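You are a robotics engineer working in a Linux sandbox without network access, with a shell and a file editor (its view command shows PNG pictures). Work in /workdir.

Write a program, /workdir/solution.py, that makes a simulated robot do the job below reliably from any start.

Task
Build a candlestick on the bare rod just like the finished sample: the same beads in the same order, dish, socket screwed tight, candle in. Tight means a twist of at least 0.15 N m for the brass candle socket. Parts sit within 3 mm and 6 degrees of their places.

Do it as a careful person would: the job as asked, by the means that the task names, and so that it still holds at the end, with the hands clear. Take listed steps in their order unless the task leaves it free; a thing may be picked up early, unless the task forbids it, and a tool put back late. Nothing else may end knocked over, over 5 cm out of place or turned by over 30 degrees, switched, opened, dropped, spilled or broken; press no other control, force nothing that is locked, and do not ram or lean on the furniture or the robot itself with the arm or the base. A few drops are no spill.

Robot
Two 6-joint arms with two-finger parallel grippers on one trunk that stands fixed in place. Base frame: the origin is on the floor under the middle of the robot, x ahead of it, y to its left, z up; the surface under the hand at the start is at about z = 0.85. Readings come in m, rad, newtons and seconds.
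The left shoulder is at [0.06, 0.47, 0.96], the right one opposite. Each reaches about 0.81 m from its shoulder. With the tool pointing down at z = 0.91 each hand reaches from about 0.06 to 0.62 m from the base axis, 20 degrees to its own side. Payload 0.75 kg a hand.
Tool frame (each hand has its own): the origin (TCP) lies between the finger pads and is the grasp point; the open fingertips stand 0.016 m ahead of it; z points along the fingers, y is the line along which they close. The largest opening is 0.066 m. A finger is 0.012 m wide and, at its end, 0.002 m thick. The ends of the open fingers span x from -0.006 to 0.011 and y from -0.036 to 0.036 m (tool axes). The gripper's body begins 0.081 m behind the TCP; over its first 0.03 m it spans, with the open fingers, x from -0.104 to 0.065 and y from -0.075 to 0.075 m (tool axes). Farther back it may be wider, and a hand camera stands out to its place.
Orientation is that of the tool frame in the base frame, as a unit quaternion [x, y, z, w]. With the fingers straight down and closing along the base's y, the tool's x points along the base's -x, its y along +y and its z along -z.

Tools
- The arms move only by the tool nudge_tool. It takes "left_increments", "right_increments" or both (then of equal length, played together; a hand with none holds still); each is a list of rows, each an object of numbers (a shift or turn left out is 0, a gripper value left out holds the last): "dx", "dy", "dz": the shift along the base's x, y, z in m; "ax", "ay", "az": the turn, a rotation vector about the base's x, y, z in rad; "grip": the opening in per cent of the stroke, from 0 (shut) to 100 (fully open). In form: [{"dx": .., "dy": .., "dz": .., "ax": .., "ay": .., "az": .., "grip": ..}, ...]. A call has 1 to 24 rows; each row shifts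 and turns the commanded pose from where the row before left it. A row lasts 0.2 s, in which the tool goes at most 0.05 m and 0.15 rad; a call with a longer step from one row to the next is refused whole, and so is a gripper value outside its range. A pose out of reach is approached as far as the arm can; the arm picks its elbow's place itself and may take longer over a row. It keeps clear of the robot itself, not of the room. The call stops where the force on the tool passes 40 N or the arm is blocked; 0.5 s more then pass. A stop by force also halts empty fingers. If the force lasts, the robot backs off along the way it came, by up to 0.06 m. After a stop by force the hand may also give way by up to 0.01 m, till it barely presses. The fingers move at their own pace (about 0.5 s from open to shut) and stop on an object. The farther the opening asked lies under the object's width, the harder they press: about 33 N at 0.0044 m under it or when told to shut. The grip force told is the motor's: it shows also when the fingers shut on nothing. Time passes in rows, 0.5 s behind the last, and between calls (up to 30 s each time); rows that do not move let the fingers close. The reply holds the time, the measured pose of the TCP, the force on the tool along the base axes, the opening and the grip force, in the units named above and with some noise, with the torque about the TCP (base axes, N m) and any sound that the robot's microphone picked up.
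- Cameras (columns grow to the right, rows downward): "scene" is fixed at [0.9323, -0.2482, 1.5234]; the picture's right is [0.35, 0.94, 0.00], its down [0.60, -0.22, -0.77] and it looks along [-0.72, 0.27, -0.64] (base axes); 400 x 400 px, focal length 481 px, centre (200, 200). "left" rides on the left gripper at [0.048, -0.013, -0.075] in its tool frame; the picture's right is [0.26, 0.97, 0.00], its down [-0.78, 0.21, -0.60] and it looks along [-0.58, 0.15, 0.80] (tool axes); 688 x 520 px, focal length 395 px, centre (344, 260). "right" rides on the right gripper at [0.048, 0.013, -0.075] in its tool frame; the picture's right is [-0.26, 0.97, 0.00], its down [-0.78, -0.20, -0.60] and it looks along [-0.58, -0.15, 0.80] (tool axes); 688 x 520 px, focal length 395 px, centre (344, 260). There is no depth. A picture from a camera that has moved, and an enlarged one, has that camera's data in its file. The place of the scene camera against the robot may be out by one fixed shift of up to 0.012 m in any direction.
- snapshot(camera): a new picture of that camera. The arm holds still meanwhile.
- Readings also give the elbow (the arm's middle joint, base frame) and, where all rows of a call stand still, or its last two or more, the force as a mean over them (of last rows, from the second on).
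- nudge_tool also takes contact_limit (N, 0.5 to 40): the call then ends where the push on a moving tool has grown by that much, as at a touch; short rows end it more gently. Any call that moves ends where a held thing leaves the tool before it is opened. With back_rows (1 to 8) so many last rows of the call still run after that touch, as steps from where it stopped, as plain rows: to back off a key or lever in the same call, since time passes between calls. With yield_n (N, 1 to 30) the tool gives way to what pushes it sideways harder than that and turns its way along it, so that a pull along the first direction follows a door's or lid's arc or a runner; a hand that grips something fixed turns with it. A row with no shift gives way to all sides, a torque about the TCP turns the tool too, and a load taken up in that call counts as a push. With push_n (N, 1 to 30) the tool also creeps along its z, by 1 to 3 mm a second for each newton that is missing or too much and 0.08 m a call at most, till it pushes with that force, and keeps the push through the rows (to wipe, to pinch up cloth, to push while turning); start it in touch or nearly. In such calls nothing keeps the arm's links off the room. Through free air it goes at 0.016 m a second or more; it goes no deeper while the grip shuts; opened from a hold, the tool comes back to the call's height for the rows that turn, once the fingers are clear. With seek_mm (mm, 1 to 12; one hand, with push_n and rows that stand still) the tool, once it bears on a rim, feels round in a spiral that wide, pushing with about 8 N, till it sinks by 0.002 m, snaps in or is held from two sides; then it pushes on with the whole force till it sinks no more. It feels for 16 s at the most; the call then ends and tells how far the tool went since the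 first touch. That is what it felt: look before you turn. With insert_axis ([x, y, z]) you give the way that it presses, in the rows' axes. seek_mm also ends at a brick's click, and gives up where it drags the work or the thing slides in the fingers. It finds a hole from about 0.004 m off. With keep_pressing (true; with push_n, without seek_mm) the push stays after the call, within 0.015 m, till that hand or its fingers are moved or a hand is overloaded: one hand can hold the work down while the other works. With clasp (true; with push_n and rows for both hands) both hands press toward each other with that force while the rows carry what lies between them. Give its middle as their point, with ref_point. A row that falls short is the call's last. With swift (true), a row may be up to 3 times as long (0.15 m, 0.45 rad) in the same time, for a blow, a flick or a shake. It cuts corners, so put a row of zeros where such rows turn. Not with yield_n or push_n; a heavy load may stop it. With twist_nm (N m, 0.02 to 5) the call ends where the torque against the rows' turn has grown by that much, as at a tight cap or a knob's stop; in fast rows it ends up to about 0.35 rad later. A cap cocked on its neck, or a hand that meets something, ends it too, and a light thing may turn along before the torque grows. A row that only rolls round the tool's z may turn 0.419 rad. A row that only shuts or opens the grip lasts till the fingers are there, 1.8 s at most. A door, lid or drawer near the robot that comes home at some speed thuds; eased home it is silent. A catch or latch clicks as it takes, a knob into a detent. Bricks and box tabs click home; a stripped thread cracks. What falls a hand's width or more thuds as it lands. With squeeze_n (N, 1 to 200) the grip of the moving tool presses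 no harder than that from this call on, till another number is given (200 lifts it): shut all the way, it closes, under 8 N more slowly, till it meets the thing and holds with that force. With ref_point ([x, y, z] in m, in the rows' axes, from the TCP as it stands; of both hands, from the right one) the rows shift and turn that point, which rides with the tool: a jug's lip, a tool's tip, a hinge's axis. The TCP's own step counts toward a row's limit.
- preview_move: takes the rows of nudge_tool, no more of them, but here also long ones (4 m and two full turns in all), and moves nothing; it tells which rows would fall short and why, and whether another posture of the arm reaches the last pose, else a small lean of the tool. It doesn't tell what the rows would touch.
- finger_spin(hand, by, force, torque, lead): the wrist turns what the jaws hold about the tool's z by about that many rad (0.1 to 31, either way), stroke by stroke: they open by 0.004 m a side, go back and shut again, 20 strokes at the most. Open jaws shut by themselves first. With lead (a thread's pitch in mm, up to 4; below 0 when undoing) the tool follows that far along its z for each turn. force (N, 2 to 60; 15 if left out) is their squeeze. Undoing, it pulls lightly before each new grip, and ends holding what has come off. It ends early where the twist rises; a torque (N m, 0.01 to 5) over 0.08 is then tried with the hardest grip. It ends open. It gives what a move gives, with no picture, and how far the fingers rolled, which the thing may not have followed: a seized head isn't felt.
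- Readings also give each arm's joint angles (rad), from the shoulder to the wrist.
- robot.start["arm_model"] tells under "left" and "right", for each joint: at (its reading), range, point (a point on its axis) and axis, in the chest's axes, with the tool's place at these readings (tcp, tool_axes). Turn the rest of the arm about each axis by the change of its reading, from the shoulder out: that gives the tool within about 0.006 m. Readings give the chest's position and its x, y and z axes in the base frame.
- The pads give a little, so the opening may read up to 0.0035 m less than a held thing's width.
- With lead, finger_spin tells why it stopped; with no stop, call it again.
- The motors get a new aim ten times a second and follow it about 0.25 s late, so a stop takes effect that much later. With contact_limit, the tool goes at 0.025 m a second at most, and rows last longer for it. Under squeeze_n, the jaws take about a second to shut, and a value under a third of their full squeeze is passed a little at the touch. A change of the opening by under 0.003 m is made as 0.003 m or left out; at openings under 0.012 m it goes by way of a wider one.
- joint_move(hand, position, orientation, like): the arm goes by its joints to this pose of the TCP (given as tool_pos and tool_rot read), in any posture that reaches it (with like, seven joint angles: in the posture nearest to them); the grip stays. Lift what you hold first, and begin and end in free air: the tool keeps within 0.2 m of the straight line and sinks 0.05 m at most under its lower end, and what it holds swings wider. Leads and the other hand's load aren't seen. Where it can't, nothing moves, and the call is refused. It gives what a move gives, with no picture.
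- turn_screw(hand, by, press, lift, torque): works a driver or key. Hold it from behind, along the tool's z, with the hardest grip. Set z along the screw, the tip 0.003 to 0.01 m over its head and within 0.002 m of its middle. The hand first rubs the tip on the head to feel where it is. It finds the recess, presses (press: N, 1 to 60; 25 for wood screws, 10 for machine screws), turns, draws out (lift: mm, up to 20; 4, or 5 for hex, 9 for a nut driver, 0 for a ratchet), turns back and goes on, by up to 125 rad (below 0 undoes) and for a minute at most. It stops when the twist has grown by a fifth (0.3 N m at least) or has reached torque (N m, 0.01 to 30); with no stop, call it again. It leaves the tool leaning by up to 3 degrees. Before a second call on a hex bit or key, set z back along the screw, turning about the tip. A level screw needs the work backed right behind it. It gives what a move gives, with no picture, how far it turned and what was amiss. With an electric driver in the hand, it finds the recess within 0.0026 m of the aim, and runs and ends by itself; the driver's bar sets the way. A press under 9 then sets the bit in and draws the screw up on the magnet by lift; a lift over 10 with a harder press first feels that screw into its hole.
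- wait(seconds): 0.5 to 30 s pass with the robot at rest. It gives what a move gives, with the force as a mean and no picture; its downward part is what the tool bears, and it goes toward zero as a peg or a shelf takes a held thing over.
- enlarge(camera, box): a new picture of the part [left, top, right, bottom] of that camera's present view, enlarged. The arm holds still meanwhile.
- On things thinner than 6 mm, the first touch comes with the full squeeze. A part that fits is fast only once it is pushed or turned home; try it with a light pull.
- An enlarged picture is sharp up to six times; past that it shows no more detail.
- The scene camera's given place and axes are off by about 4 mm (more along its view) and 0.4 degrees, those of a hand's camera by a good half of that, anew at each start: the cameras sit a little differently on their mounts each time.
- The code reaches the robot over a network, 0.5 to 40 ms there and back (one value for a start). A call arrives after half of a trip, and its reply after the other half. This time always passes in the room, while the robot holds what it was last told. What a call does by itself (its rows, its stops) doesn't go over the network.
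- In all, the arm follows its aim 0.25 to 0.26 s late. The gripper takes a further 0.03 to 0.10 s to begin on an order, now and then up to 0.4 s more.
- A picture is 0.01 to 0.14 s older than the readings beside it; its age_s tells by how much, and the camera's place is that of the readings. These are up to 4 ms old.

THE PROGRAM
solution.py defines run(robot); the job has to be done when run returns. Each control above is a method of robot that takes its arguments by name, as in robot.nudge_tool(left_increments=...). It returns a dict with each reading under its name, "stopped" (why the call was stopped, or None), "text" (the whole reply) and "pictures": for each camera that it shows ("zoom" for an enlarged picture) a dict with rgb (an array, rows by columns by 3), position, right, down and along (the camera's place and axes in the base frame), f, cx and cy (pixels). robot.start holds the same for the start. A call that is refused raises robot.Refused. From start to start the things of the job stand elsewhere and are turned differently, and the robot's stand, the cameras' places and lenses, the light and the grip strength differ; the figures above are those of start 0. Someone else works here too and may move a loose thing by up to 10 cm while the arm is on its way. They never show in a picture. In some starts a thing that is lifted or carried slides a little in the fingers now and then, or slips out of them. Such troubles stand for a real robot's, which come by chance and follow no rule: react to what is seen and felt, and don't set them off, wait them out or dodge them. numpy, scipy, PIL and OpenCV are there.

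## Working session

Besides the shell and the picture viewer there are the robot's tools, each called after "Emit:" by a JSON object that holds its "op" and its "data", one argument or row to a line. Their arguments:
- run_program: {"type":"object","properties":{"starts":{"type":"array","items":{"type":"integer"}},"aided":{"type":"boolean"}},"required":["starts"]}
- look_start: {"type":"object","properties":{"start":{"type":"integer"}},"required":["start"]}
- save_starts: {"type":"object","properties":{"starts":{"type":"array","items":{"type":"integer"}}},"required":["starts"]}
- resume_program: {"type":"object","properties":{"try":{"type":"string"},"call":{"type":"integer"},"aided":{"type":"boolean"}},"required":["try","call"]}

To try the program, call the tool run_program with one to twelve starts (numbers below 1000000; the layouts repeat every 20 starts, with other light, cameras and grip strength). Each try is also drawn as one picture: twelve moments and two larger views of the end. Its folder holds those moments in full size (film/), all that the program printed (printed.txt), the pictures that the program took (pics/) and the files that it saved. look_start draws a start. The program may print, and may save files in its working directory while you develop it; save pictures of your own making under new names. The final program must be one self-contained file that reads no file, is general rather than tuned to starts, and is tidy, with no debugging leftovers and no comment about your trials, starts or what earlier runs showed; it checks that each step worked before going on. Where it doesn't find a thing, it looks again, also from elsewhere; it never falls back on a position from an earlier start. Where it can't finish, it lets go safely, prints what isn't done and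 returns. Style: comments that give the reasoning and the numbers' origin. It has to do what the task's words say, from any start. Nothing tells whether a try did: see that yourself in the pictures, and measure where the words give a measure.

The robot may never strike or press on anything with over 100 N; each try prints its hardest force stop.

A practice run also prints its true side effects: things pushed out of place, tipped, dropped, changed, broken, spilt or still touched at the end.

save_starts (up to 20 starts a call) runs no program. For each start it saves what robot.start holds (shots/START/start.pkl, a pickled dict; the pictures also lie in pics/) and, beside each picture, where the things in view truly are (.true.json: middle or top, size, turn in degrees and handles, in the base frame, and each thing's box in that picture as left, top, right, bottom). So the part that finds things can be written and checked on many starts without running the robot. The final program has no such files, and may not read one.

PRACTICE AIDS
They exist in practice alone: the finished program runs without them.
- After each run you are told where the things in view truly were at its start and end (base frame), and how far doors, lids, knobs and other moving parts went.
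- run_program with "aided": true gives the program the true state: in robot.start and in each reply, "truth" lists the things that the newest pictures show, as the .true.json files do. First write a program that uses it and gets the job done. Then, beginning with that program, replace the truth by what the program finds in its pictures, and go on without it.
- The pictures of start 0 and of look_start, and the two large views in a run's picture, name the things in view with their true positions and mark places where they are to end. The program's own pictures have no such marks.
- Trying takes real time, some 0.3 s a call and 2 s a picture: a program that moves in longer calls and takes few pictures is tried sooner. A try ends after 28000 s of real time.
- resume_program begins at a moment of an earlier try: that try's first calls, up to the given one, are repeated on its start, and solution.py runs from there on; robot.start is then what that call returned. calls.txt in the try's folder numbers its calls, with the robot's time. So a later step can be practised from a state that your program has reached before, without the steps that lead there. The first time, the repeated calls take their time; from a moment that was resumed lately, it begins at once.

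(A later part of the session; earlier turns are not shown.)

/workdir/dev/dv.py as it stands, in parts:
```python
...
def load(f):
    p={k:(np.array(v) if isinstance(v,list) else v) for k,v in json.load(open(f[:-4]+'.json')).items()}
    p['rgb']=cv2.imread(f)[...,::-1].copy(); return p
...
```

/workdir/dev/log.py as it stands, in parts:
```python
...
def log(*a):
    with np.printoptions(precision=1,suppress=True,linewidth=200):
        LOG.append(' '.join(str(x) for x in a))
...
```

```bash
cd /workdir; cat src/p2_vision.py src/p4_plan.py; cat dev/log.py dev/rec.py dev/e15.py dev/mk.sh dev/sum.sh
```

```text
# ----------------------------------------------------------------------------------------
# Seeing: colour tells what a thing is, its outline fitted to the edges tells where it is.
# ----------------------------------------------------------------------------------------

def white_of(rgb):
    """The table's colour in a picture: the brightest fifth of its unsaturated pixels."""
    rgb = rgb.astype(np.float32)
    low, high = rgb.min(2), rgb.max(2)
    plain = (high - low < 0.2 * high) & (high < 253)
    return np.median(rgb[plain & (low >= np.percentile(low[plain], 80))], axis=0)


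def within(x, low, high, soft):
    """1 inside a range, falling to 0 over `soft` across each of its ends."""
    return np.clip(np.minimum(x - low, high - x) / soft + 0.5, 0, 1)


def pick(image, pixels):
    """An image's values at fractional pixels (an array of n x m x 2)."""
    pixels = np.asarray(pixels, np.float32)
    return cv2.remap(image, pixels[..., 0], pixels[..., 1], cv2.INTER_LINEAR,
                     borderMode=cv2.BORDER_CONSTANT, borderValue=0)


class View:
    """A picture with its camera; R has the picture's right, down and along as columns."""

    def __init__(self, picture, camera, read):
        self.camera, self.read = camera, read
        self.t, self.R = camera.camera_pose(*read)
        self.f, self.centre = picture["f"], np.array([picture["cx"], picture["cy"]]) - 0.5
        # The colour cast stays, but each picture has its own exposure. Only a picture that is
        # nearly all table is dimmed, and by under a third, so a darker "white" isn't the table.
        balanced = picture["rgb"] / camera.white
        level = max(0.7, np.percentile(balanced[::3, ::3].min(axis=2), 90))
        self.rgb = cv2.GaussianBlur((balanced / level).astype(np.float32), (0, 0), 0.7)
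        self.size = np.array(self.rgb.shape[1::-1])
        self.hsv = cv2.cvtColor(self.rgb, cv2.COLOR_RGB2HSV)
        # Edges are sought in brightness and two colour differences. Colour weighs more,
        # since shadows make edges in brightness alone.
        self.tone = cv2.transform(self.rgb, np.float32([[.33, .33, .33], [1.3, -1.3, 0], [0, 1.3, -1.3]]))
        self.free = np.ones(self.rgb.shape[:2], np.float32)     # 0 where the view is blocked
        self.likeness = {}
        self.keep()

    def keep(self):
        """What is marked as blocked so far stays so."""
        self.kept = self.free.copy()

    def clear(self):
        self.free[:] = self.kept

    def project(self, points):
        local = (np.asarray(points) - self.t) @ self.R
        return self.centre + self.f * local[..., :2] / np.maximum(local[..., 2:], 0.003)

    def depth(self, point):
        return (point - self.t) @ self.R[:, 2]

    def ray(self, pixel):
        return unit(self.R @ np.r_[(np.asarray(pixel) - self.centre) / self.f, 1])

    def shows(self, point, margin=0.0):
        u = self.project(point)
        return self.depth(point) > 0.02 and bool(np.all((u > margin) & (u < self.size - margin)))

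    def block(self, points, margin=0):
        """Marks the convex body spanned by these points as standing in the way."""
        if self.depth(points).min() < 0.005:
            return
        hull = cv2.convexHull(np.clip(self.project(points), -9000, 9000).astype(np.int32))
        cv2.fillConvexPoly(self.free, hull, 0)
        if margin:
            cv2.polylines(self.free, [hull], True, 0, int(2 * margin) + 1)

    def like(self, kind):
        """How well each pixel's colour suits a kind of thing, from 0 to 1."""
        if kind not in self.likeness:
            hue, sat, val = COLOURS[kind]
            h, s, v = cv2.split(self.hsv)
            p = within(s, sat[0] or -1, sat[1] + (sat[1] == 1), 0.02 + 0.15 * sat[0])
            p *= within(v, *val, 0.08)
            if hue:
                off = (h - np.mean(hue) + 180) % 360 - 180
                p *= within(np.abs(off), -99, np.ptp(hue) / 2, 2 + 0.1 * np.ptp(hue))
            self.likeness[kind] = p.astype(np.float32)
        return self.likeness[kind]


def circles(profile, centre, axis, count=72):
    """Points on the circles (radius, height) around an axis: circles x count x 3."""
    e, g = across(axis)
    a = np.linspace(0, 2 * np.pi, count, endpoint=False)[:, None]
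    profile = np.asarray(profile)
    return centre + profile[:, 1, None, None] * axis + profile[:, 0, None, None] * (np.cos(a) * e + np.sin(a) * g)


def border(view, points, count):
    """Evenly spaced points on the outline of a convex body, and its normals in the picture."""
    u = view.project(points)
    order = cv2.convexHull(u.astype(np.float32), returnPoints=False)[:, 0]
    order = np.r_[order, order[0]]
    sides = np.diff(u[order], axis=0)
    length = np.r_[0, np.cumsum(np.linalg.norm(sides, axis=1))]
    at = (np.arange(count) + 0.5) / count * length[-1]
    i = np.searchsorted(length, at) - 1
    part = ((at - length[i]) / (length[i + 1] - length[i]))[:, None]
    return points[order[i]] * (1 - part) + points[order[i + 1]] * part, unit(sides[i][:, ::-1] * [1, -1])


OUTLINE, HOLE, CREASE = 0, 1, 2


def model_edges(view, shape, centre, axis, inner):
    """Where a shape should show edges: points in space, normals in the picture, sorts."""
    parts = [border(view, circles(shape.profile, centre, axis).reshape(-1, 3), 110) + (OUTLINE,)]
    for r, z, face, hole in shape.rings if inner else ():
        # A circle that is seen from under 9 degrees is too flat to be told from its face.
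        if face * unit(view.t - centre - z * axis) @ axis > 0.15:
            ring = circles([(r, z)], centre, axis)[0]
            parts.append(border(view, ring, 24 if r < 0.005 else 40) + (HOLE if hole else CREASE,))
    return (np.vstack([p[0] for p in parts]), np.vstack([p[1] for p in parts]),
            np.concatenate([np.full(len(p[0]), p[2]) for p in parts]))


def find_edges(view, kind, pixels, normals, sorts, reach):
    """For each model point: the offset to the best edge along its normal, and its merit."""
    step = max(0.7, reach / 16)
    n = int(np.ceil(reach / step)) + 5
    t = np.arange(-n, n + 1) * step
    line = pixels[:, None] + t[:, None] * normals[:, None]
    side = normals[:, None, ::-1] * [1.2, -1.2] * step
    tone = (pick(view.tone, line - side) + pick(view.tone, line) + pick(view.tone, line + side)) / 3
    slope = np.gradient(tone, axis=1)
    rise = np.linalg.norm(slope, axis=2) / (0.25 + np.minimum(tone[..., 0], 0.6))
    colour, free = pick(view.like(kind), line), pick(view.free, line)
    k = np.arange(5, 2 * n - 4)
    inside = (colour[:, k - 3] + colour[:, k - 4] + colour[:, k - 5]) / 3
    outside = (colour[:, k + 3] + colour[:, k + 4] + colour[:, k + 5]) / 3
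    brighter = slope[:, k, 0] > 0
    outline = (0.15 + 0.85 * inside) * (np.where(brighter, 1, 0.3) if kind in GREY else 1 - 0.75 * outside)
    hole = brighter * within(tone[:, k - 3, 0], -1, 0.3, 0.25)
    suits = np.select([sorts[:, None] == OUTLINE, sorts[:, None] == HOLE], [outline, hole], 0.6)
    peak = (rise[:, k] >= rise[:, k - 1]) & (rise[:, k] > rise[:, k + 1])
    clear = np.minimum(free[:, k - 3], free[:, k + 3]) > 0.99
    merit = rise[:, k] ** 2 / (rise[:, k] ** 2 + 0.03 ** 2) * rise[:, k] ** 0.25 * 1.5 * suits * peak * clear
    best = np.argmax(merit * np.exp(-1.5 * (t[k] / reach) ** 2), axis=1)
    rows = np.arange(len(best))
    a, b, c = (rise[rows, k[best] + d] for d in (-1, 0, 1))
    offset = t[k[best]] + step * np.clip(0.5 * (a - c) / np.minimum(a - 2 * b + c, -1e-9), -0.5, 0.5)
    return offset, np.minimum(merit[rows, best], 1), clear[:, len(k) // 2]


def edge_slopes(view, points, normals, pivot):
    """How far each edge moves along its normal (px) as the body shifts and turns."""
    local = (points - view.t) @ view.R
    pull = np.c_[normals, -np.sum(normals * local[:, :2], 1) / local[:, 2]] * view.f / local[:, 2:]
    pull = pull @ view.R.T
    return np.c_[pull, np.cross(points - pivot, pull)]


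class Fit:
    """A thing's pose as fitted in one view, and how well the picture bears it out."""

    def __init__(self, centre, axis, doubt, support, seen, hole):
        self.centre, self.axis = centre, axis
        self.doubt = doubt                  # the covariance of its shift and turn, 6 x 6
        self.support = support              # share of the visible outline that has its edge
        self.seen = seen                    # share of the outline that isn't hidden
        self.hole = hole                    # share of the hole's rim that has its edge


def fit_edges(view, kind, edges_at, centre, axis, spread, reach):
    """Moves a model till its edges lie on the picture's, in ever narrower searches.

    `spread` is how far the first guess may be off (3 shifts, 3 turns), `reach` the first
    search's width in pixels.
    """
    prior = np.diag(1 / np.asarray(spread, float) ** 2)
    moved = np.zeros(6)
    reaches = [r for r in reach * 0.6 ** np.arange(12) if r > 3.5]
    for reach in reaches[:1] + reaches + [3.5, 3, 3]:
        points, normals, sorts = edges_at(centre, axis, reach)
        offset, merit, seen = find_edges(view, kind, view.project(points), normals, sorts, reach)
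        slopes = edge_slopes(view, points, normals, centre)
        change = np.zeros(6)
        for width in np.array([1, 0.5, 0.3, 0.22, 0.22]) * reach:
            # Neighbouring points err together, so each counts as good to 2 px at best.
            weight = merit / (1 + ((offset - slopes @ change) / width) ** 2) ** 2 / max(2, reach / 3) ** 2
            information = slopes.T @ (slopes * weight[:, None])
            change = np.linalg.solve(information + prior, slopes.T @ (weight * offset) - prior @ moved)
        moved += change
        centre, axis = centre + change[:3], turn(change[3:]) @ axis
    hit = (np.abs(offset - slopes @ change) < 1.6) & (merit > 0.04)
    outline, hole = seen & (sorts == OUTLINE), seen & (sorts == HOLE)
    # What the edges can't tell: the model's size is good to 0.7 %, its shape to 0.1 mm and 5 mrad.
    doubt = np.linalg.inv(information + prior) + np.diag([1e-4 ** 2] * 3 + [0.005 ** 2] * 3)
    doubt[:3, :3] += 0.007 ** 2 * np.outer(centre - view.t, centre - view.t)
    return Fit(centre, axis, doubt, np.sum(hit & outline) / max(outline.sum(), 8),
               outline.sum() / np.sum(sorts == OUTLINE), np.sum(hit & hole) / max(hole.sum(), 8))


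def fit_part(view, kind, centre, axis=UP, shift=0.01, lean=0.002, reach=0.006):
    """Fits a part near a guessed pose; `shift`, `lean` and `reach` tell how far off that may be."""
    shape = SHAPES[kind]
    scale = view.f / max(view.depth(centre), 0.03)

    def edges_at(c, a, width):
        return model_edges(view, shape, c, a, inner=width < 0.004 * scale or width < 4)

    spread = np.r_[np.broadcast_to(shift, 3), [lean] * 3]
    return fit_edges(view, kind, edges_at, centre, axis, spread, reach * scale)


def match(view, kind, centres, axis=UP, blur=2):
    """How a part suits at each place: its colour inside the outline and just outside, and the
    share of the outline that lies on a contrast within `blur` pixels."""
    shape = SHAPES[kind]
    rays = unit(centres - view.t)
    e = unit(np.cross(rays, axis + [1e-6, 0, 0]))
    a = np.linspace(0, 2 * np.pi, 24, endpoint=False)[:, None]
    ways = np.cos(a) * e[:, None] + np.sin(a) * np.cross(rays, e)[:, None]
    along = ways @ axis
    sideways = ways - along[..., None] * axis
    # The body's farthest point in each of these directions lies on its outline. On a straight
    # side that is an end of it, so the side's middle is taken where it is nearly as far.
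    extent = np.linalg.norm(sideways, axis=2)[..., None] * shape.profile[:, 0] + along[..., None] * shape.profile[:, 1]
    farthest = extent > extent.max(axis=2, keepdims=True) - 0.0001
    r, z = (farthest @ shape.profile / farthest.sum(axis=2, keepdims=True)).transpose(2, 0, 1)
    edge = r[..., None] * unit(sideways) + z[..., None] * axis

    def mean(values, u):
        """Over the points that aren't hidden; more than half hidden counts against it."""
        free = pick(view.free, u)
        return (values * free).sum(axis=1) / np.maximum(free.sum(axis=1), 0.5 * free.shape[1])

    inner, outer, rim = (view.project(centres[:, None] + offsets)
                         for offsets in (np.hstack([0.8 * edge, 0.45 * edge]), edge + 0.005 * ways, edge))
    tone, step = cv2.blur(view.tone, (blur | 1, blur | 1)), 0.8 * blur * unit(outer - rim)
    rise = pick(tone, rim + step) - pick(tone, rim - step)
    size = np.sum(rise ** 2, axis=2) * (rise[..., 0] > 0 if kind in GREY else 1)
    like = view.like(kind)
    return mean(pick(like, inner), inner), mean(pick(like, outer), outer), mean(size / (size + 0.01), rim)


def candidates(view, kind, allowed, count=3, axis=UP, height=None):
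    """The places on the table that look most like this part, with their scores."""
    shape = SHAPES[kind]
    height = TABLE + shape.height / 2 if height is None else height
    stride = int(np.clip(view.f / (view.t[2] - TABLE) * 0.0012, 1, 6))
    coloured = cv2.blur(view.like(kind) * view.free, (4 * stride + 1,) * 2) + (kind == "foot")
    rows, columns = np.nonzero(coloured[::stride, ::stride] > 0.15)
    rays = np.c_[(np.c_[columns, rows] * stride - view.centre) / view.f, np.ones(len(rows))] @ view.R.T
    rays = rays[rays[:, 2] < -0.1]
    centres = view.t + rays * ((height - view.t[2]) / rays[:, 2:])
    centres = centres[allowed(centres)]
    centres = centres[::len(centres) // 20000 + 1]
    if not len(centres):
        return []
    inside, outside, contrast = match(view, kind, centres, axis, max(2, stride))
    # A grey thing's shadow has its colour, so there the outline has to tell.
    colour = np.minimum(1, 2 * inside) if kind in GREY else np.clip(inside - 0.7 * outside, 0, 1)
    return peaks(centres, colour * contrast ** (2 if kind in GREY else 0.5), 1.5 * shape.radius, 0.1, count)


def peaks(places, scores, apart, least, count):
    """The best places that lie some way apart, with their scores."""
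    found, scores = [], scores.copy()
    while len(found) < count and scores.max() > least:
        best = np.argmax(scores)
        found.append((places[best], float(scores[best])))
        scores[np.linalg.norm(places - places[best], axis=1) < apart] = 0
    return found


def fuse(values, doubts):
    """The mean of some measurements, each weighted by the inverse of its covariance."""
    weights = np.linalg.inv(doubts)
    return np.linalg.solve(weights.sum(axis=0), np.einsum("nij,nj->i", weights, values))
# ----------------------------------------------------------------------------------------
# Keeping clear: the room is a list of upright cylinders (x, y, radius, top), the hand a
# cloud of points, the arm's links a row of balls. A pose is (x, y, z, yaw, tilt).
# ----------------------------------------------------------------------------------------

def hand_points(width):
    """Points over the gripper's surface, some 12 mm apart (tool frame)."""
    points = [grid(np.linspace(-0.036, 0.036, 6), np.linspace(-0.075, 0.075, 11), (-0.081, -0.11)),     # rail
              grid((-0.104, -0.084, -0.064), (-0.025, 0, 0.025), (-0.081, -0.11, -0.14)),               # block
              grid((0.042, 0.065), (-0.025, 0, 0.025), (-0.068, -0.095))]                               # camera
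    for body in finger_bodies(width)[::2]:
        for s in (0, 0.15, 0.3, 0.5, 0.75, 1, 1.25):
            corners = body[:4] + s * (body[4:] - body[:4])
            points += [corners, (corners[:2] + corners[2:]) / 2]
    for body in finger_bodies(width)[1::2]:
        points.append(body[4:])
    return np.vstack(points)


def cloud_of(arm, width=None):
    """The hand's points with those of its load."""
    points = hand_points(arm.width if width is None else width)
    return points if arm.load is None else np.vstack([points, arm.load.points()])


def gap_to(points, cylinders):
    """Distance from each set of points (n x m x 3) to the nearest cylinder."""
    if not len(cylinders):
        return np.full(len(points), 1.0)
    x, y, radius, top = np.array(cylinders, np.float32).T
    points = points.astype(np.float32)[..., None]
    beside = np.hypot(points[..., 0, :] - x, points[..., 1, :] - y) - radius
    above = points[..., 2, :] - top
    gap = np.hypot(np.maximum(beside, 0), np.maximum(above, 0)) + np.minimum(np.maximum(beside, above), 0)
    return gap.min(axis=(1, 2))


def reach_margin(arm, poses):
    """How much reach each pose leaves (m; below 0 there is none), a joint's last 0.1 rad as 0.01 m."""
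    poses = np.atleast_2d(poses)
    q, stretch = arm.joints_for(poses[:, :3], tool_axes(poses[:, 3], poses[:, 4]))
    room = np.minimum(q - arm.limits[:, 0], arm.limits[:, 1] - q)[:, [0, 1, 3, 4, 5]].min(axis=1)
    # The wrist must not come near straight, where its two rolls whirl round.
    return np.min([stretch, 0.1 * room + 0.002, 0.1 * (q[:, 4] - 0.3)], axis=0)


def clearance(arm, poses, cloud, cylinders):
    """The least distance from hand, load and arm to the things on the table, for each pose."""
    poses = np.atleast_2d(poses)
    R = tool_axes(poses[:, 3], poses[:, 4])
    elbow, wrist, tcp = arm.chain(arm.joints_for(poses[:, :3], R)[0])[:3]
    s = np.linspace(0, 1, 7)[:, None]
    balls = np.concatenate([elbow[:, None] + s * (wrist - elbow)[:, None],
                            wrist[:, None] + s[1:3] * 1.2 * (tcp - wrist)[:, None]], axis=1)
    return np.minimum(gap_to(poses[:, None, :3] + cloud @ np.swapaxes(R, 1, 2), cylinders),
                      gap_to(balls, cylinders) - 0.045)


def between(corners, step):
    """Poses along the legs between corners, the first left out; a radian counts as 0.25 m."""
    poses = []
    for a, b in zip(corners[:-1], corners[1:]):
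        n = int(max(np.linalg.norm((b - a)[:3]), 0.25 * np.linalg.norm((b - a)[3:])) / step) + 1
        poses.append(a + np.arange(1, n + 1)[:, None] / n * (b - a))
    return np.vstack(poses)


def find_way(arm, start, goal, cloud, cylinders, floor):
    """The corners of a way that rises to `floor`, crosses and comes down, clear of all things; or None."""
    ends = np.array([start, goal])
    end_gaps = clearance(arm, ends, cloud, cylinders)
    end_reach = reach_margin(arm, ends).min()
    random = np.random.default_rng(0)

    def room_on(corners):
        poses = between(corners, 0.012)
        if reach_margin(arm, poses).min() < min(0.008, end_reach - 0.002):
            return 0
        # An end may lie near a thing; from there the room only has to grow with the distance.
        away = np.linalg.norm(poses[:, None, :3] - ends[:, :3], axis=2)
        funnel = (end_gaps - 0.002 + 0.2 * np.maximum(away - 0.012, 0)).min(axis=1)
        gaps = clearance(arm, poses, cloud, cylinders)
        return gaps[gaps < funnel].min(initial=1)

    def roomiest(ways):
        """The shortest with 25 mm of room, which covers what the arm trails and sags; 8 mm at least."""
        best, most = None, 0.008
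        for way in sorted(ways, key=lambda way: np.linalg.norm(np.diff(way, axis=0) * [1, 1, 1, 0.1, 0.1], axis=1).sum() + 0.02 * len(way)):
            room = room_on(way)
            if room > most:
                best, most = way, room + 0.001
            if room > 0.025:
                break
        return best

    def raised(pose, z, back=0.0):
        return np.r_[pose[:2] + back * unit((arm.shoulder - pose[:3])[:2]), max(z, pose[2]), pose[3:]]

    def way_up(end):
        if end[2] >= floor:
            return [end]
        ways = [[end, raised(end, floor, back)] for back in (0, 0.04, 0.08)]
        for _ in range(150):
            aside = end + random.normal(size=5) * [0.04, 0.04, 0, 0.2, 0.1] + random.uniform(0, 0.06) * np.eye(5)[2]
            ways.append([end, aside, raised(aside, floor, random.choice([0, 0.05]))])
        return roomiest(ways)

    if np.linalg.norm(goal[:3] - start[:3]) < 0.08 and room_on(ends) > 0.025:
        return [start, goal]
    up, down = way_up(start), way_up(goal)
    if up is None or down is None:
        return None
    a, b = up[-1], down[-1]
    ways = [[a, b]] + [[a, raised(a, z, back), raised(b, z, back), b] for z in floor + np.arange(4) * 0.04 for back in (0, 0.06)]
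    for _ in range(200):
        via = raised((a + b) / 2 + random.normal(size=5) * [0.09, 0.12, 0.06, 0.4, 0.15], floor)
        ways += [[a, via, b], [a, raised(a, via[2], 0.04), via, raised(b, via[2], 0.04), b]]
    over = roomiest(ways)
    return over and up[:-1] + over + down[-2::-1]


def travel(arm, way):
    """Goes along a way at 0.12 m/s, slower into each corner so that the lagging arm doesn't cut it."""
    poses = []
    for a, b in zip(way[:-1], way[1:]):
        leg = between([a, b], 0.024)
        last = leg[-2] if len(leg) > 1 else a
        if np.abs(b - a).max() > 1e-6:
            poses += [leg[:-1], last + np.array([[0.55], [0.87], [1]]) * (b - last)]
    if poses:
        poses = np.vstack(poses)
        arm.through(poses[:, :3], tool_axes(poses[:, 3], poses[:, 4]))




# ---- development only
LOG=[]
def log(*a):
    with np.printoptions(precision=1,suppress=True,linewidth=200):
        LOG.append(' '.join(str(x) for x in a))
MISS={}
def log_misses(camera,own,miss):
    MISS[getattr(camera,'name','scene')]=np.linalg.norm(miss,axis=1)
def _st(self,n,a,centre,tilt):
    T=self.robot.truth; s,f=T.get('socket'),T.get('foot')
    e=a.p-at_socket(centre,a.pose()[3],tilt)[:3]
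    log(n,e*1e3,'Fz %.0f T %.2f w %.1f'%(a.force[2],a.twist,a.width*1e3),*(() if s is None else (s['centre'],f['yaw'],f['tilt'],(s['yaw']-f['yaw'])%360)))
Job.st=_st


# ---- development only: records every call
import pickle as _pk
class Rec:
    def __init__(s,r):
        s._r=r; s.start=r.start; s.Refused=r.Refused; s.log=[]; s.truth={}; s.n=0; s._t(r.start); s.clock=0
    def _t(s,r):
        K={'teal':'teal','yellow':'yellow','green':'green','blue':'blue ball','purple':'purple','red':'red ring','pink':'pink','black':'black disc','orange':'orange','dish':'drip dish','socket':'socket','candle':'cream candle','foot':'candlestick foot','sample':'sample','block':'candle block'}
        for t in r.get('truth') or []:
            for k,n in K.items():
                if n in t['name'] and 'centre' in t: s.truth[k]=t
            if 'cup' in t['name']: s.truth['cup%d'%round(t['centre'][1]*20)]=t
    def __getattr__(s,name):
        f=getattr(s._r,name)
        def g(**k):
            r=f(**k); s._t(r); s.n+=1; s.clock=r.get('clock',s.clock)
            d={a:b for a,b in r.items() if a!='pictures'}; d.update(call=name,args=k,n=s.n)
            if r.get('pictures'): d['pics']={c:{a:b for a,b in p.items() if a!='rgb'} for c,p in r['pictures'].items()}
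            s.log.append(d); return r
        return g
    def save(s,**k): _pk.dump(dict(log=s.log,start=s.start,**k),open('log.pkl','wb'))
def _register():
    import sys,types
    m=types.ModuleType('sol'); m.__dict__.update(globals()); sys.modules['sol']=m
    for v in list(globals().values()):
        if isinstance(v,type) and v.__module__==__name__: v.__module__='sol'
def checkpoint(job,name):
    _register()
    class P(_pk.Pickler):
        def persistent_id(s,o): return 'robot' if isinstance(o,Rec) else None
    with open('ckpt_%s.pkl'%name,'wb') as f: P(f).dump((job,job.robot.n,job.robot.truth))
    log('CHECKPOINT',name,'call',job.robot.n)
def restore(robot,path):
    _register()
    class U(_pk.Unpickler):
        def persistent_load(s,o): return robot
    job,robot.n,t=U(open(path,'rb')).load(); robot.truth={**t,**robot.truth}
    return job
def run(robot):
    import traceback,time
    robot=Rec(robot); t0=time.time()
    try:
        job=Job(robot); job.build()
    except Exception: log(traceback.format_exc()); print('EXC')
    finally:
        log('real %.0f s cpu %.0f'%(time.time()-t0,time.process_time()))
        robot.save(); open('log.txt','w').write('\n'.join(LOG))
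#!/bin/bash
cd /workdir; cat src/p*.py dev/log.py dev/rec.py "$@" > solution.py; python3 -m py_compile solution.py
#!/bin/bash
for d in /workdir/runs/$1_*; do echo -n "== $(basename $d): "; grep -E "SETBACK|DONE|^real|Error|^<run_path>.*GiveUp|relay|no way|^screw" $d/log.txt | sed -E 's/DONE ([a-z]{2})[a-z]* .*/\1/' | tr '\n' ';' | cut -c1-900; echo; done
```

```bash
cd /workdir; sed -n 285,300p src/p6_job.py; dev/sum.sh 022; ls runs/022_start14; grep -n -A25 "DONE dish" runs/022_start14/log.txt | cut -c1-220; cat dev/last.py
```

```text
        self.room.things[place.kind] = Thing(place.kind, np.r_[(arm.p + arm.R @ arm.load.centre)[:2], place.centre[2]])
        self.let_go(arm, back=0.05)

    def let_go(self, arm, **retreat):
        arm.grip(jaw_width(arm.load.shape))
        arm.load = None
        arm.straight(*place_and_axes(moved(arm.pose(), **retreat)), step=0.01)

    # --- putting on the rod

    def fit_load(self, arm, view, shift=0.006, lean=0.12):
        """The held part's pose in a view. The fingers hide none of it from their own camera."""
        if view.camera is arm:
            view.free[:] = 1
        return fit_part(view, arm.load.kind, arm.p + arm.R @ arm.load.centre, arm.R @ arm.load.axis, shift, lean, shift)

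== 022_start1: te;ye;pu;pi;bl;or;gr;di;so;screw left tilt 0.00 1.4 -1.4;SETBACK screw the fingers missed the socket 584;screw left tilt 0.00 1.4 -1.4;SETBACK screw the socket doesn't get tight 793;screw left tilt 0.00 1.4 -1.4;SETBACK screw the socket isn't where it was 802;<run_path>.GiveUp: the socket isn't where it was;real 1732 s cpu 21;

== 022_start11: te;ye;pu;pi;bl;or;gr;di;so;screw left tilt 0.00 1.4 -1.4;ca;real 1485 s cpu 19;

== 022_start14: te;ye;pu;SETBACK pink the fingers missed it 179;pi;bl;or;gr;di;SETBACK socket it isn't where it was 399;SETBACK socket it isn't where it was 411;SETBACK socket it isn't where it was 423;SETBACK socket it isn't where it was 435;SETBACK socket it isn't where it was 447;SETBACK socket it isn't where it was 459;SETBACK socket it isn't where it was 471;<run_path>.GiveUp: the socket won't go on;real 598 s cpu 19;

== 022_start19: te;ye;pu;SETBACK pink it isn't where it was 183;pi;bl;or;gr;di;so;screw right tilt 0.30 1.3 -1.3;ca;real 1518 s cpu 20;

== 022_start2: SETBACK teal things have been moved 70;te;SETBACK yellow it isn't where it was 115;ye;pu;pi;bl;or;gr;SETBACK dish it isn't where it was 326;di;so;screw left tilt 0.30 1.4 -1.4;ca;real 1442 s cpu 21;

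== 022_start3: SETBACK teal things have been moved 68;SETBACK teal things have been moved 76;te;ye;pu;SETBACK pink it isn't where it was 192;pi;bl;SETBACK orange the fingers missed it 274;or;gr;di;so;screw right tilt 0.45 1.1 -1.1;SETBACK screw stopped in row 1 (right hand): the held thing left the tool; the commanded pose is now the measured one 718;screw right tilt 0.30 1.3 -1.3;SETBACK screw the socket doesn't get tight 833;screw right tilt 0.30 1.4 -1.4;ca;real 2111 s cpu 24;

== 022_start6: te;SETBACK yellow it isn't where it was 105;ye;pu;pi;bl;or;gr;di;so;screw left tilt 0.60 1.3 -1.3;SETBACK screw the socket doesn't get tight 581;screw left tilt 0.45 1.2 -1.2;relay candle [400. -75. 890.];ca;real 1712 s cpu 24;

== 022_start7: te;SETBACK yellow it isn't where it was 99;ye;pu;SETBACK pink stopped in row 6 (left hand): the held thing left the tool; the commanded pose is now the measured one 184;pi;bl;or;gr;di;so;screw right tilt 0.60 1.3 -1.3;SETBACK candle things have been moved 733;ca;real 1804 s cpu 21;

calls.txt
film
film.png
log.pkl
log.txt
pics
printed.txt
solution.py
156:DONE dish 351 440.1
157-pick socket right yaw 1.09 tilt 0.70 [ 494.3 -239.9  865. ] [ 0.5  0.6 -0. ] 1 miss 1.4
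158-   width 27.1 of 27.8 [ 1.7  0.4 -0.3]
159-   load sup 0.61 [-3.1 -1.9  6. ] lean 0.022
160-   part sup 0.61 seen 1.00 top sup 1.00 seen 1.00 [ 0.6 -0.1  0.4] [0.8 1.  1. ] d [ 4.3  4.1 25.9]
161-   part sup 0.28 seen 0.61 top sup 0.98 seen 0.80 [ 0.9  0.3 -0. ] [4.8 2.7 4.1] d [ 4.   3.7 26.5]
162-   top [ 0.6 -0.1  0.4]
163-   lined up 1.44 [-1.7 -1.8  6.3]
164-   enter 0 [-2.  -1.  -2.5]
165-   enter 1 [ 0.1  0.2 -2.1]
166-   enter 2 [ 1.1  1.4 -1.7]
167-   enter 3 [ 0.4  0.2 -2.7]
168-   seated sup 0.29 seen 1.00 inside 0.04 [-0.4 -1.4 -2.3] lean 0.000
169-   seated sup 0.10 seen 1.00 inside 0.07 [ 0.8 -0.3 -1.1] lean 0.000
170-  find socket [149.   31.5 865. ] merit 0.53
171-  find socket [149.6  31.7 865. ] merit 0.58
172-pick socket left yaw -0.62 tilt 0.60 [149.6  31.7 865. ] False 2 miss 0.61
173-SETBACK socket it isn't where it was 399
174-   seated sup 0.00 seen 0.00 inside 0.00 [0. 0. 0.] lean 0.000
175-   seated sup 0.12 seen 1.00 inside 0.06 [ 0.8 -0.5 -1.3] lean 0.000
176-  find socket [149.3  31.8 865. ] merit 0.57
177-  find socket [149.8  31.9 865. ] merit 0.58
178-pick socket left yaw -0.62 tilt 0.60 [149.8  31.9 865. ] False 2 miss 0.65
179-SETBACK socket it isn't where it was 411
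180-   seated sup 0.00 seen 0.00 inside 0.00 [0. 0. 0.] lean 0.000
181-   seated sup 0.11 seen 1.00 inside 0.06 [ 0.8 -0.6 -1.3] lean 0.001
exec(open('/workdir/dev/dv.py').read())
import sys
d=sorted(glob.glob('/workdir/runs/'+sys.argv[1]))[-1]; fs=sorted(glob.glob(d+'/pics/*.png'))
if sys.argv[2].startswith('-'): fs=fs[int(sys.argv[2]):]
else: fs=[f for n in sys.argv[2].split(',') for f in fs if int(os.path.basename(f).split('_')[0])==int(n)]
sheet([cv2.imread(f)[...,::-1] for f in fs],int(sys.argv[3]) if len(sys.argv)>3 else 3,int(sys.argv[4]) if len(sys.argv)>4 else 500,labels=[os.path.basename(f) for f in fs])
```

```bash
cd /workdir; ls runs/022_start14/pics | sed -n 95,140p | tr '\n' ' '; sed -n 350,395p runs/022_start14/calls.txt | cut -c1-150; cat dev/dv.py | head -40
```

```text
163_left.json 163_left.png 164_scene.json 164_scene.png 177_left.json 177_left.png 178_zoom.json 178_zoom.png 193_left.json 193_left.png 194_scene.json 194_scene.png 198_left.json 198_left.png 199_scene.json 199_scene.png 209_scene.json 209_scene.png 210_zoom.json 210_zoom.png 213_left.json 213_left.png 214_scene.json 214_scene.png 228_left.json 228_left.png 229_zoom.json 229_zoom.png 249_left.json 249_left.png 250_scene.json 250_scene.png 253_left.json 253_left.png 254_scene.json 254_scene.png 271_left.json 271_left.png 272_zoom.json 272_zoom.png 284_left.json 284_left.png 285_scene.json 285_scene.png 288_left.json 288_left.png 350 440.1 s wait
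351 440.1 s snapshot
352 440.1 s snapshot
353 444.4 s nudge_tool
354 449.4 s nudge_tool
355 450.4 s wait
356 450.4 s snapshot
357 450.6 s snapshot
358 452.1 s nudge_tool
359 453.2 s nudge_tool
360 454.4 s nudge_tool
361 455.7 s nudge_tool
362 456.4 s nudge_tool
363 458.3 s nudge_tool
364 459.3 s wait
365 460.9 s nudge_tool
366 466.2 s nudge_tool
367 467.1 s nudge_tool
368 468.1 s nudge_tool
369 469.1 s wait
370 469.1 s snapshot
371 469.1 s enlarge
372 470.2 s nudge_tool
373 471.1 s nudge_tool
374 472.0 s nudge_tool
375 472.9 s nudge_tool
376 473.9 s nudge_tool
377 474.8 s nudge_tool
378 475.7 s nudge_tool
379 476.6 s nudge_tool
380 478.1 s nudge_tool
381 479.1 s nudge_tool
382 480.2 s nudge_tool
383 481.1 s nudge_tool
384 482.4 s nudge_tool
385 484.1 s nudge_tool
386 485.6 s nudge_tool
387 486.6 s nudge_tool
388 488.1 s nudge_tool
389 489.1 s wait
390 489.1 s snapshot
391 489.1 s enlarge
392 489.2 s snapshot
393 489.2 s snapshot
394 489.2 s enlarge
395 489.3 s enlarge
import sys,glob,json,pickle,os
import numpy as np,cv2
np.set_printoptions(precision=1,suppress=True,linewidth=220)
for _f in sorted(glob.glob('/workdir/src/p*.py')): exec(compile(open(_f).read(),_f,'exec'))
exec(open('/workdir/dev/log.py').read())
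def load(f):
    p={k:(np.array(v) if isinstance(v,list) else v) for k,v in json.load(open(f[:-4]+'.json')).items()}
    p['rgb']=cv2.imread(f)[...,::-1].copy(); return p
def nview(p,white):
    R=Rotation.from_matrix(np.c_[p['right'],p['down'],p['along']]).as_matrix()
    v=View(p,white,np.array(p['position']),R); v.img=p['rgb'].copy(); return v
def draw(v,kind,c,a,col=(255,0,0),img=None):
    X,N,S=model_edges(v,SHAPES[kind] if isinstance(kind,str) else kind,c,a,True)
    for u in v.project(X): cv2.circle(v.img if img is None else img,tuple(np.clip(u*16,-1e6,1e6).astype(int)),14,col,-1,cv2.LINE_AA,4)
def sheet(ims,cols,w,name='/workdir/dev/m.png',labels=None):
    ims=[cv2.resize(i,(w,int(i.shape[0]*w/i.shape[1])),interpolation=cv2.INTER_AREA if i.shape[1]>w else cv2.INTER_CUBIC) for i in ims]
    h=max(i.shape[0] for i in ims); m=np.zeros((h*((len(ims)+cols-1)//cols),w*cols,3),np.uint8)
    for k,i in enumerate(ims):
        if labels: cv2.putText(i,str(labels[k]),(3,13),0,0.45,(0,0,0),3); cv2.putText(i,str(labels[k]),(3,13),0,0.45,(255,255,0),1)
        m[h*(k//cols):h*(k//cols)+i.shape[0],w*(k%cols):w*(k%cols+1)]=i
    cv2.imwrite(name,m[...,::-1])
KEY={'teal':'teal','yellow':'yellow','green':'green','blue':'blue ball','purple':'purple','red':'red ring','pink':'pink','black':'black disc','orange':'orange','dish':'drip dish','socket':'socket','candle':'cream candle','foot':'candlestick foot','sample':'sample','block':'candle block'}
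def truth_of(things):
    T={}
    for t in things:
        for k,n in KEY.items():
            if n in t['name'] and 'centre' in t: T[k]=np.array(t['centre'])
    return T
def shot_truth(s):
    th=[]
    for c in('scene','left','right'): th+=json.load(open(f'/workdir/shots/{s%20}/pics/000_{c}.true.json'))['things']
    return truth_of(th)
```

```bash
cd /workdir; ls runs/022_start14/pics/*.png | xargs -n1 basename | awk -F_ '$1>345 && $1<415' | tr '\n' ' '; python3 dev/last.py '022_start14' 357,371,372,391,392,393 3 520
```

```text
350_left.png 351_scene.png 354_left.png 355_scene.png 367_left.png 368_zoom.png 383_left.png 384_scene.png 388_right.png 389_scene.png 402_right.png 403_zoom.png Traceback (most recent call last):
  File "/workdir/dev/last.py", line 6, in <module>
    sheet([cv2.imread(f)[...,::-1] for f in fs],int(sys.argv[3]) if len(sys.argv)>3 else 3,int(sys.argv[4]) if len(sys.argv)>4 else 500,labels=[os.path.basename(f) for f in fs])
    ~~~~~^^^^^^^^^^^^^^^^^^^^^^^^^^^^^^^^^^^^^^^^^^^^^^^^^^^^^^^^^^^^^^^^^^^^^^^^^^^^^^^^^^^^^^^^^^^^^^^^^^^^^^^^^^^^^^^^^^^^^^^^^^^^^^^^^^^^^^^^^^^^^^^^^^^^^^^^^^^^^^^^^^^^^^^^
  File "<string>", line 17, in sheet
ValueError: max() iterable argument is empty
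```

View /workdir/dev/m.png

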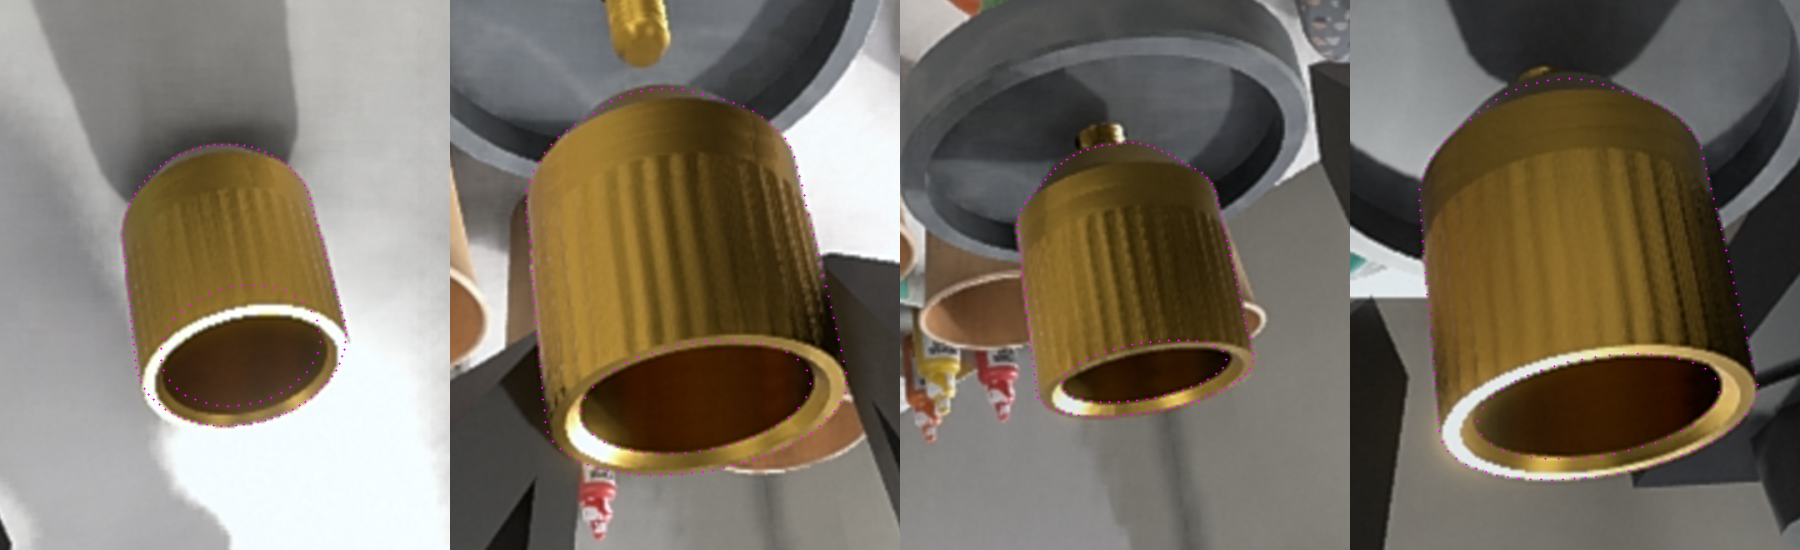

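```bash
cd /workdir; ls runs/022_start14/pics/*.png | xargs -n1 basename | awk -F_ '$1>300' | tr '\n' ' '; python3 dev/last.py '022_start14' 354,367,368,383,384,388 3 520
```

```text
301_zoom.png 315_left.png 316_scene.png 320_left.png 321_scene.png 333_left.png 334_zoom.png 350_left.png 351_scene.png 354_left.png 355_scene.png 367_left.png 368_zoom.png 383_left.png 384_scene.png 388_right.png 389_scene.png 402_right.png 403_zoom.png 423_right.png 424_zoom.png 425_scene.png 426_scene.png 427_zoom.png 428_zoom.png 432_left.png 436_left.png 437_zoom.png 438_scene.png 439_scene.png 440_zoom.png 441_zoom.png 444_left.png 448_left.png 449_zoom.png 450_scene.png 451_scene.png 452_zoom.png 453_zoom.png 456_left.png 460_left.png 461_zoom.png 462_scene.png 463_scene.png 464_zoom.png 465_zoom.png 468_left.png 472_left.png 473_zoom.png 474_scene.png 475_scene.png 476_zoom.png 477_zoom.png 480_left.png 484_left.png 485_zoom.png 486_scene.png 487_scene.png 488_zoom.png 489_zoom.png 492_left.png 496_left.png 497_zoom.png 498_scene.png 499_scene.png 500_zoom.png 501_zoom.png 504_left.png 508_left.png 509_zoom.png 
```

View /workdir/dev/m.png

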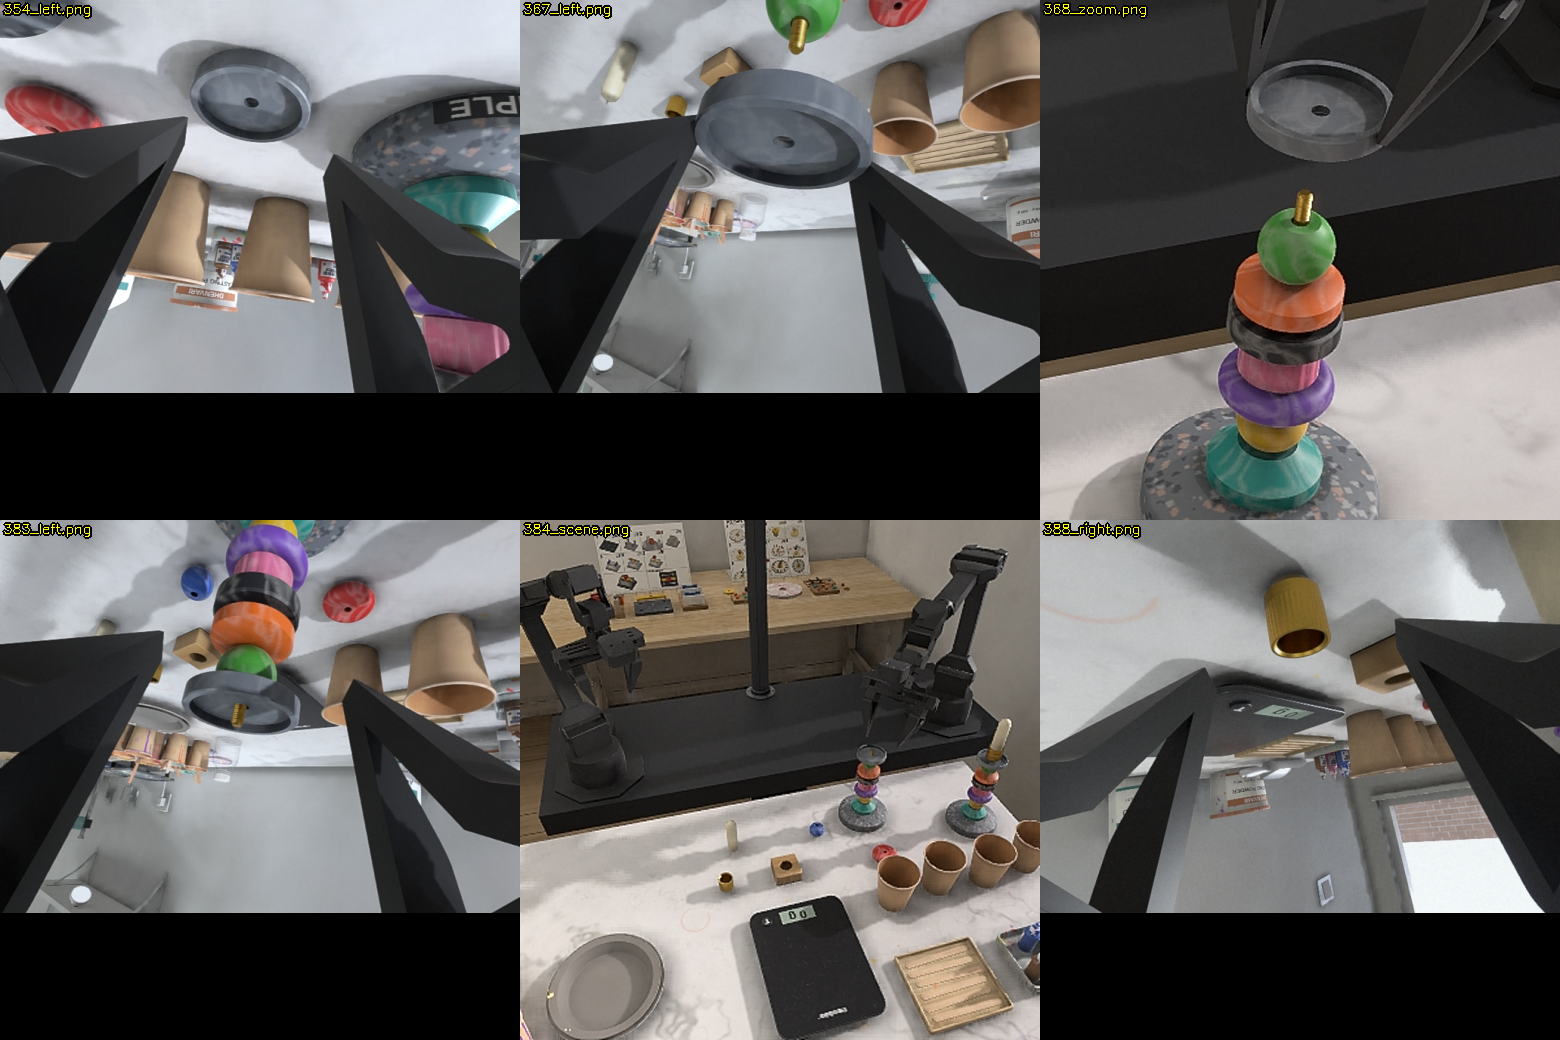

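```bash
cd /workdir; python3 dev/last.py '022_start14' 402,403,423,424,425,432 3 520; python3 - <<'E'
import pickle,numpy as np
np.set_printoptions(precision=1,suppress=True,linewidth=200)
L=pickle.load(open('/workdir/runs/022_start14/log.pkl','rb'))['log']
for d in L[353:392]:
    t=[x for x in d.get('truth') or [] if 'socket' in x['name']]
    print(d['n'],d['call'],d.get('stopped'),'w %.1f'%(d.get('right_gripper_width',0)*1e3),'g %.0f'%d.get('right_grasp_force',0), np.array(d.get('right_tool_pos',[0]))*1e3, np.array(d.get('right_ft_force',[0])), t and (t[0].get('centre'),t[0].get('tilt'),t[0].get('yaw')), d.get('sound',''))
E
```

```text
354 nudge_tool None w 66.0 g 0 [ 482.7 -273.   920.7] [ 0.9 -0.3  2.5] ([0.492, -0.237, 0.865], 0, -156.0) 
355 wait None w 66.0 g 0 [ 482.6 -273.1  920.3] [ 0.  -1.   1.6] ([0.492, -0.237, 0.865], 0, -156.0) 
356 snapshot None w 0.0 g 0 [0.] [0] ([0.492, -0.237, 0.865], 0, -156.0) 
357 snapshot None w 0.0 g 0 [0.] [0] ([0.492, -0.237, 0.865], 0, -156.0) 
358 nudge_tool None w 46.9 g 0 [ 482.4 -274.   918.3] [-0.4 -1.1  0.4] ([0.492, -0.237, 0.865], 0, -156.0) 
359 nudge_tool None w 46.9 g 0 [ 491.3 -261.6  913.6] [-4.3 -1.6  1.3] ([0.492, -0.237, 0.865], 0, -156.0) 
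360 nudge_tool None w 46.9 g 0 [ 491.7 -262.3  910.4] [-1.9 -1.3  0.9] ([0.492, -0.237, 0.865], 0, -156.0) 
361 nudge_tool None w 46.9 g 0 [ 497.3 -250.1  890.2] [-5.1 -1.4  1.3] ([0.492, -0.237, 0.865], 0, -156.0) 
362 nudge_tool None w 46.9 g 0 [ 500.3 -247.3  885.2] [-5.1 -1.7  0.9] ([0.492, -0.237, 0.865], 0, -156.0) 
363 nudge_tool None w 27.1 g 13 [ 501.6 -246.3  885.8] [-3.7 -1.8  2.4] ([0.494, -0.238, 0.865], 0, -156.0) 
364 wait None w 27.1 g 13 [ 501.7 -246.3  885.8] [-3.6 -0.6  1.3] ([0.494, -0.238, 0.865], 0, -156.0) 
365 nudge_tool None w 27.1 g 13 [ 498.3 -245.5  925. ] [ 0.3  0.  -3.8] ([0.491, -0.238, 0.904], 0, -156.0) 
366 nudge_tool None w 27.1 g 13 [ 386.1   63.2 1077.5] [-4.9 -6.8 -4.6] ([0.384, 0.07, 1.062], 1, -158.0) 
367 nudge_tool None w 27.1 g 13 [ 381.9   73.6 1078.3] [-4.  -7.1 -4.1] ([0.38, 0.081, 1.063], 1, -158.0) 
368 nudge_tool None w 27.1 g 13 [ 383.4   74.9 1071.8] [1.2 1.  2.7] ([0.381, 0.082, 1.057], 1, -158.0) 
369 wait None w 27.1 g 13 [ 383.4   74.9 1071.3] [ 1.  -0.1  1.1] ([0.381, 0.082, 1.056], 1, -158.0) 
370 snapshot None w 0.0 g 0 [0.] [0] ([0.381, 0.082, 1.056], 1, -158.0) 
371 enlarge None w 0.0 g 0 [0.] [0] ([0.381, 0.082, 1.056], 1, -158.0) 
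372 nudge_tool None w 27.1 g 13 [ 380.3   71.6 1073.1] [5.1 8.7 2.2] ([0.378, 0.079, 1.059], 1, -158.0) 
373 nudge_tool None w 27.1 g 13 [ 379.7   70.  1067.2] [5.4 9.1 2.2] ([0.377, 0.078, 1.053], 1, -158.0) 
374 nudge_tool None w 27.1 g 13 [ 377.4   68.8 1065.7] [5.  8.5 0.9] ([0.375, 0.076, 1.051], 0, -158.0) 
375 nudge_tool None w 27.1 g 13 [ 378.9   70.1 1067.5] [4.6 9.1 2.1] ([0.377, 0.078, 1.053], 1, -158.0) 
376 nudge_tool None w 27.1 g 13 [ 379.4   67.5 1065.6] [ 1.8  3.6 -0.3] ([0.377, 0.075, 1.051], 1, -159.0) 
377 nudge_tool None w 27.1 g 13 [ 377.5   69.8 1067. ] [ 1.   1.3 -2.4] ([0.375, 0.077, 1.052], 1, -158.0) 
378 nudge_tool None w 27.1 g 13 [ 380.2   70.2 1068.7] [5.  7.5 1.9] ([0.378, 0.078, 1.054], 2, -158.0) 
379 nudge_tool None w 27.1 g 13 [ 377.7   68.7 1066.2] [ 1.5  2.5 -1.7] ([0.375, 0.076, 1.052], 1, -158.0) 
380 nudge_tool None w 27.1 g 13 [ 377.4   69.5 1057.5] [-2.3 -3.5 -0.9] ([0.375, 0.077, 1.043], 0, -158.0) 
381 nudge_tool None w 27.1 g 13 [ 379.7   70.6 1057.8] [-3.4 -7.2 -3. ] ([0.377, 0.078, 1.043], 0, -158.0) 
382 nudge_tool None w 27.1 g 13 [ 380.7   71.7 1058.1] [1.8 0.7 0.6] ([0.378, 0.079, 1.044], 1, -159.0) 
383 nudge_tool None w 27.1 g 12 [ 379.9   70.6 1057.2] [-1.9 -3.7 -0.2] ([0.377, 0.078, 1.043], 0, -159.0) 
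384 nudge_tool None w 27.1 g 13 [ 379.7   70.4 1056.7] [ 0.5 -0.1 10.3] ([0.377, 0.078, 1.043], 2, -158.0) 
385 nudge_tool None w 27.1 g 13 [ 376.3   72.7 1051.4] [-3.6 -8.6  3.7] ([0.374, 0.08, 1.042], 5, 173.0) 
386 nudge_tool None w 27.1 g 13 [ 376.9   74.1 1052.1] [-2.2 -7.9 -4. ] ([0.375, 0.082, 1.043], 5, 173.0) 
387 nudge_tool None w 47.9 g 0 [ 376.4   74.2 1053.1] [-3.2 -7.7 -4.5] ([0.127, 0.042, 0.848], 2, 163.0) 
388 nudge_tool None w 47.9 g 0 [ 333.3   48.5 1050.4] [3.7 8.5 2.3] ([0.126, 0.042, 0.848], 0, 163.0) 
389 wait None w 47.9 g 0 [ 333.    47.5 1050.7] [4.3 8.9 1.3] ([0.126, 0.042, 0.848], 0, 163.0) 
390 snapshot None w 0.0 g 0 [0.] [0] ([0.126, 0.042, 0.848], 0, 163.0) 
391 enlarge None w 0.0 g 0 [0.] [0] ([0.126, 0.042, 0.848], 0, 163.0) 
392 snapshot None w 0.0 g 0 [0.] [0] ([0.126, 0.042, 0.848], 0, 163.0) 
```

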